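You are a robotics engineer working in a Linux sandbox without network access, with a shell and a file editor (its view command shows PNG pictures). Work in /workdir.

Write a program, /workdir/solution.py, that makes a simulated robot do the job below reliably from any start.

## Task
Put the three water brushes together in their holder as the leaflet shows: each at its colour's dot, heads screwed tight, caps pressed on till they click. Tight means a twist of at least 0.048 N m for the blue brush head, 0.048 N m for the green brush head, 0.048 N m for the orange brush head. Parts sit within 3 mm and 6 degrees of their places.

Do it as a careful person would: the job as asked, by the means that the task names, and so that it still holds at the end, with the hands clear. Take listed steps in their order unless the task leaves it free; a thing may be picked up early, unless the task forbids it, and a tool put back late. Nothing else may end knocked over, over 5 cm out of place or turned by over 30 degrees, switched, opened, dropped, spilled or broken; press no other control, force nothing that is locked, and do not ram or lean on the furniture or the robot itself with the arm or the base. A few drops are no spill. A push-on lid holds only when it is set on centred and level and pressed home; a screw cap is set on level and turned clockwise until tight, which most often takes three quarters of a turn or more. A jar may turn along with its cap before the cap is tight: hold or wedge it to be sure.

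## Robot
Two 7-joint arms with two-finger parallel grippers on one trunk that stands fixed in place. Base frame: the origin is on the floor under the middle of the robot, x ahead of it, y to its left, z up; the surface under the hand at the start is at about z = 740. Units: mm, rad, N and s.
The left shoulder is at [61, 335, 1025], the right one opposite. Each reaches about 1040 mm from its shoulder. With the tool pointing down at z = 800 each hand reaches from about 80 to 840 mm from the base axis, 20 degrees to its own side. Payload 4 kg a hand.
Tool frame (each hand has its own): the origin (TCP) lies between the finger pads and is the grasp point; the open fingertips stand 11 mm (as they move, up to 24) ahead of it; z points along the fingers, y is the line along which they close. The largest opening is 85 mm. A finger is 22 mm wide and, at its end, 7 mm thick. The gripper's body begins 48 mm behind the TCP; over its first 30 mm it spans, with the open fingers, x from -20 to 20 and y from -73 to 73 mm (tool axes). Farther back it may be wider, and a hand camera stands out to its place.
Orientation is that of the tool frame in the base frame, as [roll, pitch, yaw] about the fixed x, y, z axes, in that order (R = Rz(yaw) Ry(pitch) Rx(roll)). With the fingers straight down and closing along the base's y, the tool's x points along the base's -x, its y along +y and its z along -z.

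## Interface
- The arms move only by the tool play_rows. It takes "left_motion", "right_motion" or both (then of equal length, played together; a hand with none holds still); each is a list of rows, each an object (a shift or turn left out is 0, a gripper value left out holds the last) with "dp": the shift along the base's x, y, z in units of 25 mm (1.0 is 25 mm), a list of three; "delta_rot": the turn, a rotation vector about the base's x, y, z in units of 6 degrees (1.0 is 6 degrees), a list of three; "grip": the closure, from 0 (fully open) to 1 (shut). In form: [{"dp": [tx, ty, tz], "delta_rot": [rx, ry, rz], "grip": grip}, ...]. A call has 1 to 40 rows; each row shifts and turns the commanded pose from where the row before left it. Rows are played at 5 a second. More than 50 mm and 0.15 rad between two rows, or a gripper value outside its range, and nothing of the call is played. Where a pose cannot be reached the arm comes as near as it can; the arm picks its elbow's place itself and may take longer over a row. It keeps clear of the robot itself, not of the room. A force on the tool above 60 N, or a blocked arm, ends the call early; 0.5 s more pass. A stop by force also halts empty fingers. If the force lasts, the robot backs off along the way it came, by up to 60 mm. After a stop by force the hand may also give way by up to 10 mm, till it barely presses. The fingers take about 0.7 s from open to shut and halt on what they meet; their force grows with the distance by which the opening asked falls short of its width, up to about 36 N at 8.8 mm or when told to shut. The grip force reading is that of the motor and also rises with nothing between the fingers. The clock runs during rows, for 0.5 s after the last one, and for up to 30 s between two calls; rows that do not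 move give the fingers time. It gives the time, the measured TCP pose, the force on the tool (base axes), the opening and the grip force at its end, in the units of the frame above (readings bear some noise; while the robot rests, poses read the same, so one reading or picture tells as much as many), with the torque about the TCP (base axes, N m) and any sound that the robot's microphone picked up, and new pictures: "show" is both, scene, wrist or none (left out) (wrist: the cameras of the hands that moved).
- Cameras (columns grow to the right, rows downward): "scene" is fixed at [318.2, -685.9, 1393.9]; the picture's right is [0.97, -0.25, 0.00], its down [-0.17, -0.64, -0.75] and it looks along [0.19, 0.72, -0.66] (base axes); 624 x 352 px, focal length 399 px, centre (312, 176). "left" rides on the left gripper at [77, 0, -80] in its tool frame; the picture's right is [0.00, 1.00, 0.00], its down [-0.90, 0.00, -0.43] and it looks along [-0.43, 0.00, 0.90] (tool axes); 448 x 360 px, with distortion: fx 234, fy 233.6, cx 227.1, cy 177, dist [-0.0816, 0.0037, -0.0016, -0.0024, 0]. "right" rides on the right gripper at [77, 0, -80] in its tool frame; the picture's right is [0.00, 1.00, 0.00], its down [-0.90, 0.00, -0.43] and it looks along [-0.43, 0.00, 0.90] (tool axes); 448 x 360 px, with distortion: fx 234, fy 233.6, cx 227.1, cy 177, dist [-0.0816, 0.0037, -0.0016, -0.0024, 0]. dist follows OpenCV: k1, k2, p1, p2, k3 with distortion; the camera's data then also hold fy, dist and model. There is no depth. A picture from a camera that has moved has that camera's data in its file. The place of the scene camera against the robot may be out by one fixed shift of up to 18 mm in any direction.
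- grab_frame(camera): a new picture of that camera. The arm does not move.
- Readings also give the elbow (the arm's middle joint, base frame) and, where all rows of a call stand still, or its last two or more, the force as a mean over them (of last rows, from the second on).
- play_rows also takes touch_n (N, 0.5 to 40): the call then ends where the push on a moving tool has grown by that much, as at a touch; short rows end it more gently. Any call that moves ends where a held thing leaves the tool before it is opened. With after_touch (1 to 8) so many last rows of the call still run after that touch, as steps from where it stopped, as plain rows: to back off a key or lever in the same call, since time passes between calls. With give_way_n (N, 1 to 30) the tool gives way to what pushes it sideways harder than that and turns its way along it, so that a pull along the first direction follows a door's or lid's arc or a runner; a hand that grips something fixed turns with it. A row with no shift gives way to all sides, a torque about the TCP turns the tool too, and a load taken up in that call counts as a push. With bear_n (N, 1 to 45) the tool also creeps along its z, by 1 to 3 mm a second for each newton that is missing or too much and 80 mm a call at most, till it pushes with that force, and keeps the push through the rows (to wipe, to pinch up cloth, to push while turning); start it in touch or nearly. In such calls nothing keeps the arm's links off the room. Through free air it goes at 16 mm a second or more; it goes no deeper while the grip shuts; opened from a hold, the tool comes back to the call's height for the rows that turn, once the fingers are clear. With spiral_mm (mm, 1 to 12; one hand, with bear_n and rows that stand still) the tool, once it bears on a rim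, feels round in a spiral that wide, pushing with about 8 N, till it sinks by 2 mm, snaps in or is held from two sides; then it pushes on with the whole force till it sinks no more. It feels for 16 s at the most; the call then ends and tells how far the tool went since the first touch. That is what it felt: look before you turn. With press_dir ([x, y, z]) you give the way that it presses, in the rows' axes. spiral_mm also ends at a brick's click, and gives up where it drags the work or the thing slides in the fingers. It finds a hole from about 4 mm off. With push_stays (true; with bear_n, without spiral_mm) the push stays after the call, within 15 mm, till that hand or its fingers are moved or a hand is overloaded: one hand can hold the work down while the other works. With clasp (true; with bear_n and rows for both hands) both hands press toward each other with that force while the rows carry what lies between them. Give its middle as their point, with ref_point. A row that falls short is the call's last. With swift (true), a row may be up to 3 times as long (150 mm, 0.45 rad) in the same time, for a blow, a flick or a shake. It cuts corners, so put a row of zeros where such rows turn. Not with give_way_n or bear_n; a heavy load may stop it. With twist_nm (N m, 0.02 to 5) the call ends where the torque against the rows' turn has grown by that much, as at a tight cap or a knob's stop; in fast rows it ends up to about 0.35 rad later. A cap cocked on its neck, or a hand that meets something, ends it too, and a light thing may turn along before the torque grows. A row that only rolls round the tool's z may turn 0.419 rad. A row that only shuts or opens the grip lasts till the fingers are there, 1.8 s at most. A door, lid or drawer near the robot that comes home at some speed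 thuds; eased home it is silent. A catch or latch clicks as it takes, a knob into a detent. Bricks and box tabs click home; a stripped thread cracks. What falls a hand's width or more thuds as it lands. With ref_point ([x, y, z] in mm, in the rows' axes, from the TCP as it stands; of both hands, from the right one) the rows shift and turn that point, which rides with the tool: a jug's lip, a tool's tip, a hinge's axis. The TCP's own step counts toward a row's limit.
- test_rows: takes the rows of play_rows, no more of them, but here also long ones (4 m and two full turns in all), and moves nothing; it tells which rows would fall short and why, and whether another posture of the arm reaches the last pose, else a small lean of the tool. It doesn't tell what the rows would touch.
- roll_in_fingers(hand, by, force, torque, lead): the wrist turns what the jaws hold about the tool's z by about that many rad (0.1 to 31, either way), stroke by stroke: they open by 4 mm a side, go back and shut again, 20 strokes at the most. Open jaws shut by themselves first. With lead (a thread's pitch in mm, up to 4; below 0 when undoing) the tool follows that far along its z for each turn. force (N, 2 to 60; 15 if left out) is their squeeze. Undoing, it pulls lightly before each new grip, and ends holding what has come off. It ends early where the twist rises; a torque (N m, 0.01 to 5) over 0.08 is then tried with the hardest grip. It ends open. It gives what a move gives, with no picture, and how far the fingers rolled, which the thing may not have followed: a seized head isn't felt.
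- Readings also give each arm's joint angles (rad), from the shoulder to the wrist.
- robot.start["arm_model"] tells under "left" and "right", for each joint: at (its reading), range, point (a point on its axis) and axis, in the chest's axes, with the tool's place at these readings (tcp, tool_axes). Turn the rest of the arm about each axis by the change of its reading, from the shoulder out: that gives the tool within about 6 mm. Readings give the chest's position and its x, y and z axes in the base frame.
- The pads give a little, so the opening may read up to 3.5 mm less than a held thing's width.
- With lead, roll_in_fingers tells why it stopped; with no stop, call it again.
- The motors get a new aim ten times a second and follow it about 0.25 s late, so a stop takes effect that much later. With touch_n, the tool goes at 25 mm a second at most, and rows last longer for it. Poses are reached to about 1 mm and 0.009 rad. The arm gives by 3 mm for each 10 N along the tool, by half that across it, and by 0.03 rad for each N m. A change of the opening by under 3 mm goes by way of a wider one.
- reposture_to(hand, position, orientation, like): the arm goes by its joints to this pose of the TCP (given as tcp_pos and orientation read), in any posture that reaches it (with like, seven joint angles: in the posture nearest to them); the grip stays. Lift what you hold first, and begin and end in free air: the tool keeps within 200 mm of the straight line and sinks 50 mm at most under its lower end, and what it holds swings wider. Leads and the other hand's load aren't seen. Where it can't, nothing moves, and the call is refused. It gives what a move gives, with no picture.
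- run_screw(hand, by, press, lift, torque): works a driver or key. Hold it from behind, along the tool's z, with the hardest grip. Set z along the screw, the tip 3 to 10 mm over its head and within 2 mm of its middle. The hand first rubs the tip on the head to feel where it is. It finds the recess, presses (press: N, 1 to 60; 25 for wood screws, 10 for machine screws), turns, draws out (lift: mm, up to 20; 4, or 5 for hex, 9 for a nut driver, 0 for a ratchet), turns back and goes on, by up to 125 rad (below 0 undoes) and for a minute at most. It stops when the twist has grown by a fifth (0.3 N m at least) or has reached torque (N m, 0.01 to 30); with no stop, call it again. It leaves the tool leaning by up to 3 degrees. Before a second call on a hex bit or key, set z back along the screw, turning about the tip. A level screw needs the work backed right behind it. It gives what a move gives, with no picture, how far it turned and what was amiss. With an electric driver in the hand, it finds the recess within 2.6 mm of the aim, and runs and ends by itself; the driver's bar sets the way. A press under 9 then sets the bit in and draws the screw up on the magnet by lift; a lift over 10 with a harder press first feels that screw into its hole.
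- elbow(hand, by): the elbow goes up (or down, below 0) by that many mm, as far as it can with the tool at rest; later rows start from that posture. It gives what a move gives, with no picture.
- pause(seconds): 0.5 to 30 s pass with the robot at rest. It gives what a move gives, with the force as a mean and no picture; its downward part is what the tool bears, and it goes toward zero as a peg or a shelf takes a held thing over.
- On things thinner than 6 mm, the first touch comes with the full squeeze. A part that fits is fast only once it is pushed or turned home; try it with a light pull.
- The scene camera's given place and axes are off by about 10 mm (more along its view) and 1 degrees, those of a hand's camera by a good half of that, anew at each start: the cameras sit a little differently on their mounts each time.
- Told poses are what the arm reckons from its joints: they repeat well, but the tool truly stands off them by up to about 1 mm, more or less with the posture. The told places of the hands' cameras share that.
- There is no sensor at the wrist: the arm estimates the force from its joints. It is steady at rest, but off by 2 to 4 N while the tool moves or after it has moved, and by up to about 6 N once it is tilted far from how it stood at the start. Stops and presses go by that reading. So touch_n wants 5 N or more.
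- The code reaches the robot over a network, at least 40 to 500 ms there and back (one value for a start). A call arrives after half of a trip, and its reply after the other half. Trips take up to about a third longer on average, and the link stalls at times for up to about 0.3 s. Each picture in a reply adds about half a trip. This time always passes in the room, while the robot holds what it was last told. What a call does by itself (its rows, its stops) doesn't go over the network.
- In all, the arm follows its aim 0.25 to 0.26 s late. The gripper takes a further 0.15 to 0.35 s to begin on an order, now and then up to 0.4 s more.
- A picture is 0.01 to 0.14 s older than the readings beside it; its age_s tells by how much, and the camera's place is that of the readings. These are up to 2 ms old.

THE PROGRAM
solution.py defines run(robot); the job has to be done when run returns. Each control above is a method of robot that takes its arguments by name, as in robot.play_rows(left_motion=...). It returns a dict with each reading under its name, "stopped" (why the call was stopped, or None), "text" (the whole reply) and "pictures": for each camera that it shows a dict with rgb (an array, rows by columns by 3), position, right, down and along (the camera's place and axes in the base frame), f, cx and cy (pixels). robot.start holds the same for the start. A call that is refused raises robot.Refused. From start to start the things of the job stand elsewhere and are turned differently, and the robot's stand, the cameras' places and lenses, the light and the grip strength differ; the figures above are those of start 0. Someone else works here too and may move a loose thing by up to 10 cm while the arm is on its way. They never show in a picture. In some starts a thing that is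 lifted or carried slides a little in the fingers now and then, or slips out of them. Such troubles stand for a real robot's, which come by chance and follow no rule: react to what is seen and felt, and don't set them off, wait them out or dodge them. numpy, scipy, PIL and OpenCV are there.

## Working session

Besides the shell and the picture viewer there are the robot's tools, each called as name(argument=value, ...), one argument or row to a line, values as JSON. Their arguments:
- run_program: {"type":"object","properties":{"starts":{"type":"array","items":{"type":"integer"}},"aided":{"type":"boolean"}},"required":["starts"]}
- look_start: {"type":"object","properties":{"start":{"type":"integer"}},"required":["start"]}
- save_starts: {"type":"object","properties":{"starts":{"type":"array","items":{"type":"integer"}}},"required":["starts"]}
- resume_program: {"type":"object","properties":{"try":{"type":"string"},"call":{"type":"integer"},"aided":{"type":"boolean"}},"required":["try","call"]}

Start 0 reads:
clock: 0.0
left_tcp_pos: [448.2, 104.1, 1070.1]
left_orientation: [3.141, 0.002, -3.14]
left_contact_force: [0.0, 0.0, 0.0]
left_ft_torque: [0.0, 0.0, 0.0]
left_grip_width: 85.0
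left_grasp_force: 0.0
left_joint angles: [0.223, 0.372, -0.456, 1.361, 0.162, 1.445, 2.47]
left_elbow: [207.0, 303.2, 1418.0]
right_tcp_pos: [405.0, -217.3, 1090.8]
right_orientation: [-3.142, 0.002, -3.14]
right_contact_force: [0.0, 0.0, 0.0]
right_ft_torque: [0.0, 0.0, 0.0]
right_grip_width: 85.0
right_grasp_force: 0.0
right_joint angles: [-0.634, 0.346, -1.3, 1.559, 0.333, 1.491, 2.466]
right_elbow: [164.1, -418.9, 1423.1]
chest position: [0.1, 0.0, 1024.9]
chest axes: [[1.0, 0.0004, 0.0], [-0.0004, 1.0, 0.0], [0.0, 0.0, 1.0]]
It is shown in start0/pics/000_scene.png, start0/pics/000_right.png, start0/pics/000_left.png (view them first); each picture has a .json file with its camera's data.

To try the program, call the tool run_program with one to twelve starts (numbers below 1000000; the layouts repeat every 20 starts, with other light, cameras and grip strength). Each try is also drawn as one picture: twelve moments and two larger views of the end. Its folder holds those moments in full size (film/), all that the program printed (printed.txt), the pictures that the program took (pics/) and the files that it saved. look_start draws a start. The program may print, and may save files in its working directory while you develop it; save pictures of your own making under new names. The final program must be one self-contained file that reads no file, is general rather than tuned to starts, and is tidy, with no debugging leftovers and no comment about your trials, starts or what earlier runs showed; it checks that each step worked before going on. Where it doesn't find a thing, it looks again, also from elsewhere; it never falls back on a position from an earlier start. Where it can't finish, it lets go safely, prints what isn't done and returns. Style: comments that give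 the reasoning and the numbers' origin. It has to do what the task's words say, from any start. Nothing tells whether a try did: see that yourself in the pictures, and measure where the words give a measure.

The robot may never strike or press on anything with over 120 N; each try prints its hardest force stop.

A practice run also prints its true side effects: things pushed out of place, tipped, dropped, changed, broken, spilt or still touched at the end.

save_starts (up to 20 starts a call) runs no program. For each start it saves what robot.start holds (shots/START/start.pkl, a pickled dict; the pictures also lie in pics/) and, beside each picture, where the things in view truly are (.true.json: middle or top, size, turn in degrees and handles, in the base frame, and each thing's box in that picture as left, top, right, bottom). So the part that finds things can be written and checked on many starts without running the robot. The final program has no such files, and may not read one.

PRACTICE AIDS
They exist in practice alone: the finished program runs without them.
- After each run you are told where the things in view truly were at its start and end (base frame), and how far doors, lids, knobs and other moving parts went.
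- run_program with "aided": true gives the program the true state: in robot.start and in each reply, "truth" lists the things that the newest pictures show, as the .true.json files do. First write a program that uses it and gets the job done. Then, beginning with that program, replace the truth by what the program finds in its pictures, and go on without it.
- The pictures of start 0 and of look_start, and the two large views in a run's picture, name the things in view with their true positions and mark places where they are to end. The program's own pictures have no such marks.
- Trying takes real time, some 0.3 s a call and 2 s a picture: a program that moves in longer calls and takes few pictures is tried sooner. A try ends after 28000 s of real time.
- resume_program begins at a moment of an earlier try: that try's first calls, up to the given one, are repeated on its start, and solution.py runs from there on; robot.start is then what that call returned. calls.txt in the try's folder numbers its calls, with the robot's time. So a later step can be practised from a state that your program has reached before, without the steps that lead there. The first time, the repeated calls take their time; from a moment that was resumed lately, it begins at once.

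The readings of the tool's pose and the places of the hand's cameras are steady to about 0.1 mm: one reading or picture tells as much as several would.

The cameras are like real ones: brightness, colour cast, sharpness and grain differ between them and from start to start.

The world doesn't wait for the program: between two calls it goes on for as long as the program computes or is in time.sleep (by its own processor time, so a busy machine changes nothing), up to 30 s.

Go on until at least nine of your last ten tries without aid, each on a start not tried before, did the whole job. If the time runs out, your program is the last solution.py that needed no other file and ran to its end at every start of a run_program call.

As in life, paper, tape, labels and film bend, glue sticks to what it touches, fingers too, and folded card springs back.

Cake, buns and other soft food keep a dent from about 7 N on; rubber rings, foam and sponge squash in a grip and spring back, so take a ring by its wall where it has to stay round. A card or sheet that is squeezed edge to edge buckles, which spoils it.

```bash
cd /workdir; ls -laR . | head -50; for f in start0/pics/*.json; do echo $f; cat $f; echo; done; nproc; free -g; python3 -V
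```

```text
.:
total 16
drwxr-xr-x  4 agent agent 4096 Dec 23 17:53 .
drwxr-xr-x 22 root  root  4096 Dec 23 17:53 ..
drwxr-xr-x  2 agent agent 4096 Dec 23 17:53 pics
drwxr-xr-x  3 agent agent 4096 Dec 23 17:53 start0

./pics:
total 8
drwxr-xr-x 2 agent agent 4096 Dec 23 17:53 .
drwxr-xr-x 4 agent agent 4096 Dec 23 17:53 ..

./start0:
total 12
drwxr-xr-x 3 agent agent 4096 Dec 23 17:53 .
drwxr-xr-x 4 agent agent 4096 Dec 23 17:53 ..
drwxr-xr-x 2 agent agent 4096 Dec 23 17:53 pics

./start0/pics:
total 816
drwxr-xr-x 2 agent agent   4096 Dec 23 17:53 .
drwxr-xr-x 3 agent agent   4096 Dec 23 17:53 ..
-rw-r--r-- 1 agent agent    273 Jan  1  1970 000_left.json
-rw-r--r-- 1 agent agent 208681 Jan  1  1970 000_left.png
-rw-r--r-- 1 agent agent    272 Jan  1  1970 000_right.json
-rw-r--r-- 1 agent agent 250155 Jan  1  1970 000_right.png
-rw-r--r-- 1 agent agent    197 Jan  1  1970 000_scene.json
-rw-r--r-- 1 agent agent 351400 Jan  1  1970 000_scene.png
start0/pics/000_left.json
{"position": [370.7, 104.3, 1148.9], "right": [-0.0011, 1.0, -0.0001], "down": [0.9016, 0.001, 0.4326], "along": [0.4326, 0.0005, -0.9016], "f": 234.0, "cx": 227.1, "cy": 177.0, "fy": 233.6, "dist": [-0.0816, 0.0037, -0.0016, -0.0024, 0], "model": "radial", "age_s": 0.038}
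start0/pics/000_right.json
{"position": [328.7, -217.5, 1170.7], "right": [-0.002, 1.0, -0.0004], "down": [0.902, 0.0021, 0.4317], "along": [0.4317, 0.0005, -0.902], "f": 234.0, "cx": 227.1, "cy": 177.0, "fy": 233.6, "dist": [-0.0816, 0.0037, -0.0016, -0.0024, 0], "model": "radial", "age_s": 0.048}
start0/pics/000_scene.json
{"position": [318.2, -685.9, 1393.9], "right": [0.9671, -0.2545, 0.0], "down": [-0.1688, -0.6414, -0.7484], "along": [0.1905, 0.7238, -0.6632], "f": 398.8, "cx": 312.0, "cy": 176.0, "age_s": 0.061}
2
               total        used        free      shared  buff/cache   available
Mem:               3           0           3           0           0           3
Swap:              0           0           0
Python 3.13.15
```

View /workdir/start0/pics/000_scene.png

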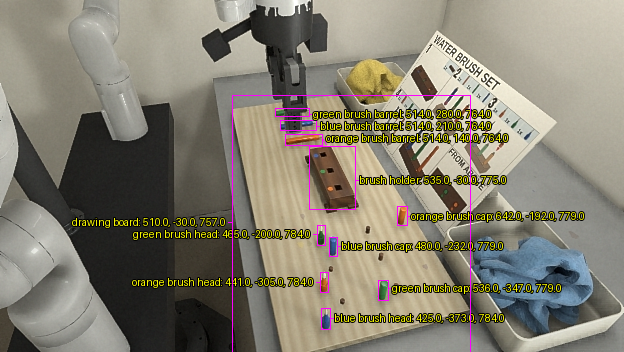

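View /workdir/start0/pics/000_right.png

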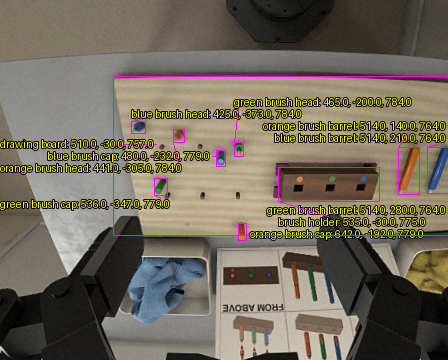

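View /workdir/start0/pics/000_left.png

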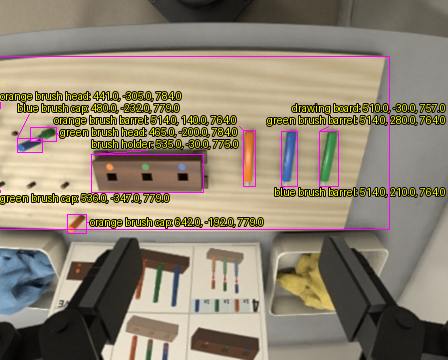

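save_starts(
  starts=[0,1,2,3,4,5,6,7,8,9,10,11,12,13,14,15,16,17,18,19],
)

```text
shots/0: start.pkl, pics/000_scene.true.json, pics/000_right.true.json, pics/000_left.true.json
shots/1: start.pkl, pics/000_scene.true.json, pics/000_right.true.json, pics/000_left.true.json
shots/2: start.pkl, pics/000_scene.true.json, pics/000_right.true.json, pics/000_left.true.json
shots/3: start.pkl, pics/000_scene.true.json, pics/000_right.true.json, pics/000_left.true.json
shots/4: start.pkl, pics/000_scene.true.json, pics/000_right.true.json, pics/000_left.true.json
shots/5: start.pkl, pics/000_scene.true.json, pics/000_right.true.json, pics/000_left.true.json
shots/6: start.pkl, pics/000_scene.true.json, pics/000_right.true.json, pics/000_left.true.json
shots/7: start.pkl, pics/000_scene.true.json, pics/000_right.true.json, pics/000_left.true.json
shots/8: start.pkl, pics/000_scene.true.json, pics/000_right.true.json, pics/000_left.true.json
shots/9: start.pkl, pics/000_scene.true.json, pics/000_right.true.json, pics/000_left.true.json
shots/10: start.pkl, pics/000_scene.true.json, pics/000_right.true.json, pics/000_left.true.json
shots/11: start.pkl, pics/000_scene.true.json, pics/000_right.true.json, pics/000_left.true.json
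shots/12: start.pkl, pics/000_scene.true.json, pics/000_right.true.json, pics/000_left.true.json
shots/13: start.pkl, pics/000_scene.true.json, pics/000_right.true.json, pics/000_left.true.json
shots/14: start.pkl, pics/000_scene.true.json, pics/000_right.true.json, pics/000_left.true.json
shots/15: start.pkl, pics/000_scene.true.json, pics/000_right.true.json, pics/000_left.true.json
shots/16: start.pkl, pics/000_scene.true.json, pics/000_right.true.json, pics/000_left.true.json
shots/17: start.pkl, pics/000_scene.true.json, pics/000_right.true.json, pics/000_left.true.json
shots/18: start.pkl, pics/000_scene.true.json, pics/000_right.true.json, pics/000_left.true.json
shots/19: start.pkl, pics/000_scene.true.json, pics/000_right.true.json, pics/000_left.true.json
```

```bash
cd /workdir; ls -la shots/0 shots/0/pics; cat shots/0/pics/000_scene.true.json; echo; python3 -c "
import pickle
d=pickle.load(open('shots/0/start.pkl','rb'))
for k,v in d.items():
    if k=='pictures':
        for c,p in v.items(): print(c,{a:(b if a!='rgb' else b.shape) for a,b in p.items()})
    else: print(k,repr(v))
"
```

```text
shots/0:
total 1608
drwxr-xr-x  3 agent agent    4096 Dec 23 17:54 .
drwxr-xr-x 22 agent agent    4096 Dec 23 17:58 ..
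drwxr-xr-x  2 agent agent    4096 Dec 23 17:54 pics
-rw-r--r--  1 agent agent 1631515 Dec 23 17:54 start.pkl

shots/0/pics:
total 808
drwxr-xr-x 2 agent agent   4096 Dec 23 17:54 .
drwxr-xr-x 3 agent agent   4096 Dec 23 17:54 ..
-rw-r--r-- 1 agent agent    273 Jan  1  1970 000_left.json
-rw-r--r-- 1 agent agent 196670 Jan  1  1970 000_left.png
-rw-r--r-- 1 agent agent   1919 Jan  1  1970 000_left.true.json
-rw-r--r-- 1 agent agent    272 Jan  1  1970 000_right.json
-rw-r--r-- 1 agent agent 244156 Jan  1  1970 000_right.png
-rw-r--r-- 1 agent agent   1957 Jan  1  1970 000_right.true.json
-rw-r--r-- 1 agent agent    197 Jan  1  1970 000_scene.json
-rw-r--r-- 1 agent agent 346359 Jan  1  1970 000_scene.png
-rw-r--r-- 1 agent agent   1957 Jan  1  1970 000_scene.true.json
{"time_s": 0.0, "things": [{"name": "blue brush barrel", "centre": [514.0, 210.0, 764.0], "size": [16.0, 13.0, 99.0], "yaw": -90.0, "tilt": 90, "foot_top_z": [758.0, 771.0], "box": [280, 120, 316, 130]}, {"name": "green brush barrel", "centre": [514.0, 280.0, 764.0], "size": [16.0, 13.0, 99.0], "yaw": -90.0, "tilt": 90, "foot_top_z": [758.0, 771.0], "box": [275, 108, 309, 116]}, {"name": "orange brush barrel", "centre": [514.0, 140.0, 764.0], "size": [16.0, 13.0, 99.0], "yaw": -90.0, "tilt": 90, "foot_top_z": [758.0, 771.0], "box": [285, 134, 322, 145]}, {"name": "blue brush head", "centre": [425.0, -373.0, 784.0], "size": [15.0, 15.0, 52.0], "yaw": 124.0, "tilt": 0, "foot_top_z": [758.0, 810.0], "box": [321, 308, 330, 329]}, {"name": "blue brush cap", "centre": [480.0, -232.0, 779.0], "size": [14.0, 14.0, 42.0], "yaw": -74.0, "tilt": 0, "foot_top_z": [758.0, 800.0], "box": [329, 237, 337, 256]}, {"name": "green brush head", "centre": [465.0, -200.0, 784.0], "size": [15.0, 15.0, 52.0], "yaw": -90.0, "tilt":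 0, "foot_top_z": [758.0, 810.0], "box": [317, 225, 325, 245]}, {"name": "green brush cap", "centre": [536.0, -347.0, 779.0], "size": [14.0, 14.0, 42.0], "yaw": 142.0, "tilt": 0, "foot_top_z": [758.0, 800.0], "box": [378, 280, 388, 300]}, {"name": "orange brush head", "centre": [441.0, -305.0, 784.0], "size": [15.0, 15.0, 52.0], "yaw": 77.0, "tilt": 0, "foot_top_z": [758.0, 810.0], "box": [320, 272, 328, 292]}, {"name": "orange brush cap", "centre": [642.0, -192.0, 779.0], "size": [14.0, 14.0, 42.0], "yaw": 71.0, "tilt": 0, "foot_top_z": [758.0, 800.0], "box": [397, 206, 407, 225]}, {"name": "brush holder", "centre": [535.0, -30.0, 775.0], "size": [180.0, 56.0, 34.0], "yaw": -90.0, "tilt": 0, "foot_top_z": [758.0, 792.0], "box": [309, 146, 355, 209]}, {"name": "drawing board", "centre": [510.0, -30.0, 757.0], "size": [760.0, 330.0, 34.0], "yaw": -90.0, "tilt": 0, "foot_top_z": [740.0, 774.0], "box": [232, 95, 470, 352]}]}
stopped None
text 'clock: 0.0\nleft_tcp_pos: [448.2, 104.1, 1070.1]\nleft_orientation: [3.141, 0.002, -3.14]\nleft_contact_force: [0.0, 0.0, 0.0]\nleft_ft_torque: [0.0, 0.0, 0.0]\nleft_grip_width: 85.0\nleft_grasp_force: 0.0\nleft_joint angles: [0.223, 0.372, -0.456, 1.361, 0.162, 1.445, 2.47]\nleft_elbow: [207.0, 303.2, 1418.0]\nright_tcp_pos: [405.0, -217.3, 1090.8]\nright_orientation: [-3.142, 0.002, -3.14]\nright_contact_force: [0.0, 0.0, 0.0]\nright_ft_torque: [0.0, 0.0, 0.0]\nright_grip_width: 85.0\nright_grasp_force: 0.0\nright_joint angles: [-0.634, 0.346, -1.3, 1.559, 0.333, 1.491, 2.466]\nright_elbow: [164.1, -418.9, 1423.1]\nchest position: [0.1, 0.0, 1024.9]\nchest axes: [[1.0, 0.0004, 0.0], [-0.0004, 1.0, 0.0], [0.0, 0.0, 1.0]]'
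clock 0.0
left_tcp_pos [448.2, 104.1, 1070.1]
left_orientation [3.141, 0.002, -3.14]
left_contact_force [0.0, 0.0, 0.0]
left_ft_torque [0.0, 0.0, 0.0]
left_grip_width 85.0
left_grasp_force 0.0
left_joint angles [0.223, 0.372, -0.456, 1.361, 0.162, 1.445, 2.47]
left_elbow [207.0, 303.2, 1418.0]
right_tcp_pos [405.0, -217.3, 1090.8]
right_orientation [-3.142, 0.002, -3.14]
right_contact_force [0.0, 0.0, 0.0]
right_ft_torque [0.0, 0.0, 0.0]
right_grip_width 85.0
right_grasp_force 0.0
right_joint angles [-0.634, 0.346, -1.3, 1.559, 0.333, 1.491, 2.466]
right_elbow [164.1, -418.9, 1423.1]
chest position [0.1, 0.0, 1024.9]
chest axes [[1.0, 0.0004, 0.0], [-0.0004, 1.0, 0.0], [0.0, 0.0, 1.0]]
scene {'position': array([ 318.2, -685.9, 1393.9]), 'right': array([ 0.9671, -0.2545,  0.    ]), 'down': array([-0.1688, -0.6414, -0.7484]), 'along': array([ 0.1905,  0.7238, -0.6632]), 'f': 398.8, 'cx': 312.0, 'cy': 176.0, 'age_s': 0.061, 'rgb': (352, 624, 3)}
right {'position': array([ 328.7, -217.5, 1170.7]), 'right': array([-2.e-03,  1.e+00, -4.e-04]), 'down': array([0.902 , 0.0021, 0.4317]), 'along': array([ 4.317e-01,  5.000e-04, -9.020e-01]), 'f': 234.0, 'cx': 227.1, 'cy': 177.0, 'fy': 233.6, 'dist': array([-0.0816,  0.0037, -0.0016, -0.0024,  0.    ]), 'model': 'radial', 'age_s': 0.048, 'rgb': (360, 448, 3)}
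left {'position': array([ 370.7,  104.3, 1148.9]), 'right': array([-1.1e-03,  1.0e+00, -1.0e-04]), 'down': array([0.9016, 0.001 , 0.4326]), 'along': array([ 4.326e-01,  5.000e-04, -9.016e-01]), 'f': 234.0, 'cx': 227.1, 'cy': 177.0, 'fy': 233.6, 'dist': array([-0.0816,  0.0037, -0.0016, -0.0024,  0.    ]), 'model': 'radial', 'age_s': 0.038, 'rgb': (360, 448, 3)}
arm_model {'left': {'at': [0.22323, 0.37106, -0.45483, 1.36171, 0.16266, 1.44443, 2.46912], 'range': [[-3.05433, 3.05433], [-2.19911, 2.19911], [-3.05433, 3.05433], [0.03491, 2.53073], [-3.05433, 3.05433], [-2.04204, 2.04204], [-3.05433, 3.05433]], 'point': [[60.0, 330.0, -128.4], [61.2, 335.2, 0.0], [137.0, 324.6, 196.1], [207.6, 302.7, 393.1], [365.7, 169.0, 368.1], [447.9, 103.5, 354.8], [448.0, 103.5, 187.4]], 'axis': [[0.0, 0.0, -1.0], [0.2214, 0.9752, 0.0], [0.3536, -0.0803, 0.9319], [0.5982, 0.7854, -0.1593], [0.7769, -0.6171, -0.1251], [0.6221, 0.7829, 0.0014], [0.0015, 0.0006, -1.0]], 'slides': [False, False, False, False, False, False, False], 'tcp': [448.2, 103.6, 45.3], 'tool_axes': [[-1.0, -0.001, -0.0015], [-0.001, 1.0, 0.0006], [0.0015, 0.0006, -1.0]]}, 'right': {'at': [-0.63338, 0.34558, -1.3001, 1.55788, 0.33406, 1.49121, 2.4658], 'range': [[-3.05433, 3.05433], [-2.19911, 2.19911], [-3.05433, 3.05433], [0.03491, 2.53073], [-3.05433, 3.05433], [-2.04204, 2.04204], [-3.05433, 3.05433]], 'point': [[60.0, -330.0, -128.4], [56.8, -334.3, 0.0], [110.5, -381.7, 197.9], [164.3, -419.0, 398.0], [322.5, -283.9, 383.7], [404.7, -217.6, 375.4], [404.7, -217.4, 207.9]], 'axis': [[0.0, 0.0, 1.0], [0.5918, 0.8061, 0.0], [-0.2731, 0.2005, -0.9409], [-0.5725, 0.7521, 0.3264], [-0.7766, -0.6251, 0.0785], [-0.6271, 0.779, -0.0004], [-0.001, -0.0003, 1.0]], 'slides': [False, False, False, False, False, False, False],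 'tcp': [404.9, -217.4, 65.9], 'tool_axes': [[-1.0, -0.0019, -0.001], [-0.0019, 1.0, 0.0003], [0.001, 0.0003, -1.0]]}}
```

```bash
cd /workdir; python3 -c "
import json,glob
for s in range(20):
    th={}
    for c in ['scene','left','right']:
        for t in json.load(open(f'shots/{s}/pics/000_{c}.true.json'))['things']: th[t['name']]=t
    import pickle
    d=pickle.load(open(f'shots/{s}/start.pkl','rb'))
    print('START',s,d['left_tcp_pos'],d['right_tcp_pos'],d['chest position'],d['chest axes'][0])
    for n,t in th.items(): print('   ',n,t['centre'],t['size'],t['yaw'],t['tilt'],t['foot_top_z'])
"
python3 -c "
import cv2,numpy as np
for k in range(2):
    ims=[cv2.imread(f'/workdir/shots/{s}/pics/000_scene.png') for s in range(k*10,k*10+10)]
    ims+= [np.zeros_like(ims[0])]*2
    cv2.imwrite(f'/tmp/m{k}.png',np.vstack([np.hstack(ims[i*3:i*3+3]) for i in range(4)]))
"
```

```text
START 0 [448.2, 104.1, 1070.1] [405.0, -217.3, 1090.8] [0.1, 0.0, 1024.9] [1.0, 0.0004, 0.0]
    blue brush barrel [514.0, 210.0, 764.0] [16.0, 13.0, 99.0] -90.0 90 [758.0, 771.0]
    green brush barrel [514.0, 280.0, 764.0] [16.0, 13.0, 99.0] -90.0 90 [758.0, 771.0]
    orange brush barrel [514.0, 140.0, 764.0] [16.0, 13.0, 99.0] -90.0 90 [758.0, 771.0]
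    blue brush head [425.0, -373.0, 784.0] [15.0, 15.0, 52.0] 124.0 0 [758.0, 810.0]
    blue brush cap [480.0, -232.0, 779.0] [14.0, 14.0, 42.0] -74.0 0 [758.0, 800.0]
    green brush head [465.0, -200.0, 784.0] [15.0, 15.0, 52.0] -90.0 0 [758.0, 810.0]
    green brush cap [536.0, -347.0, 779.0] [14.0, 14.0, 42.0] 142.0 0 [758.0, 800.0]
    orange brush head [441.0, -305.0, 784.0] [15.0, 15.0, 52.0] 77.0 0 [758.0, 810.0]
    orange brush cap [642.0, -192.0, 779.0] [14.0, 14.0, 42.0] 71.0 0 [758.0, 800.0]
    brush holder [535.0, -30.0, 775.0] [180.0, 56.0, 34.0] -90.0 0 [758.0, 792.0]
    drawing board [510.0, -30.0, 757.0] [760.0, 330.0, 34.0] -90.0 0 [740.0, 774.0]
START 1 [452.7, 80.8, 1107.6] [436.1, -435.6, 1073.4] [0.1, -0.1, 1024.7] [1.0, 0.0004, 0.0]
    blue brush barrel [464.0, 160.0, 764.0] [16.0, 13.0, 99.0] -90.0 90 [758.0, 771.0]
    green brush barrel [464.0, 230.0, 764.0] [16.0, 13.0, 99.0] -90.0 90 [758.0, 771.0]
    orange brush barrel [464.0, 90.0, 764.0] [16.0, 13.0, 99.0] -90.0 90 [758.0, 771.0]
    blue brush head [370.0, -367.0, 784.0] [15.0, 15.0, 52.0] -143.0 0 [758.0, 810.0]
    blue brush cap [463.0, -329.0, 779.0] [14.0, 14.0, 42.0] 23.0 0 [758.0, 800.0]
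    green brush head [343.0, -194.0, 784.0] [15.0, 15.0, 52.0] -151.0 0 [758.0, 810.0]
    green brush cap [400.0, -398.0, 779.0] [14.0, 14.0, 42.0] 79.0 0 [758.0, 800.0]
    orange brush head [351.0, -298.0, 784.0] [15.0, 15.0, 52.0] 131.0 0 [758.0, 810.0]
    orange brush cap [510.0, -280.0, 779.0] [14.0, 14.0, 42.0] 14.0 0 [758.0, 800.0]
    brush holder [485.0, -80.0, 775.0] [180.0, 56.0, 34.0] -90.0 0 [758.0, 792.0]
    drawing board [460.0, -80.0, 757.0] [760.0, 330.0, 34.0] -90.0 0 [740.0, 774.0]Traceback (most recent call last):
  File "<string>", line 10, in <module>
    for n,t in th.items(): print('   ',n,t['centre'],t['size'],t['yaw'],t['tilt'],t['foot_top_z'])
                                                     ~^^^^^^^^
KeyError: 'size'
```

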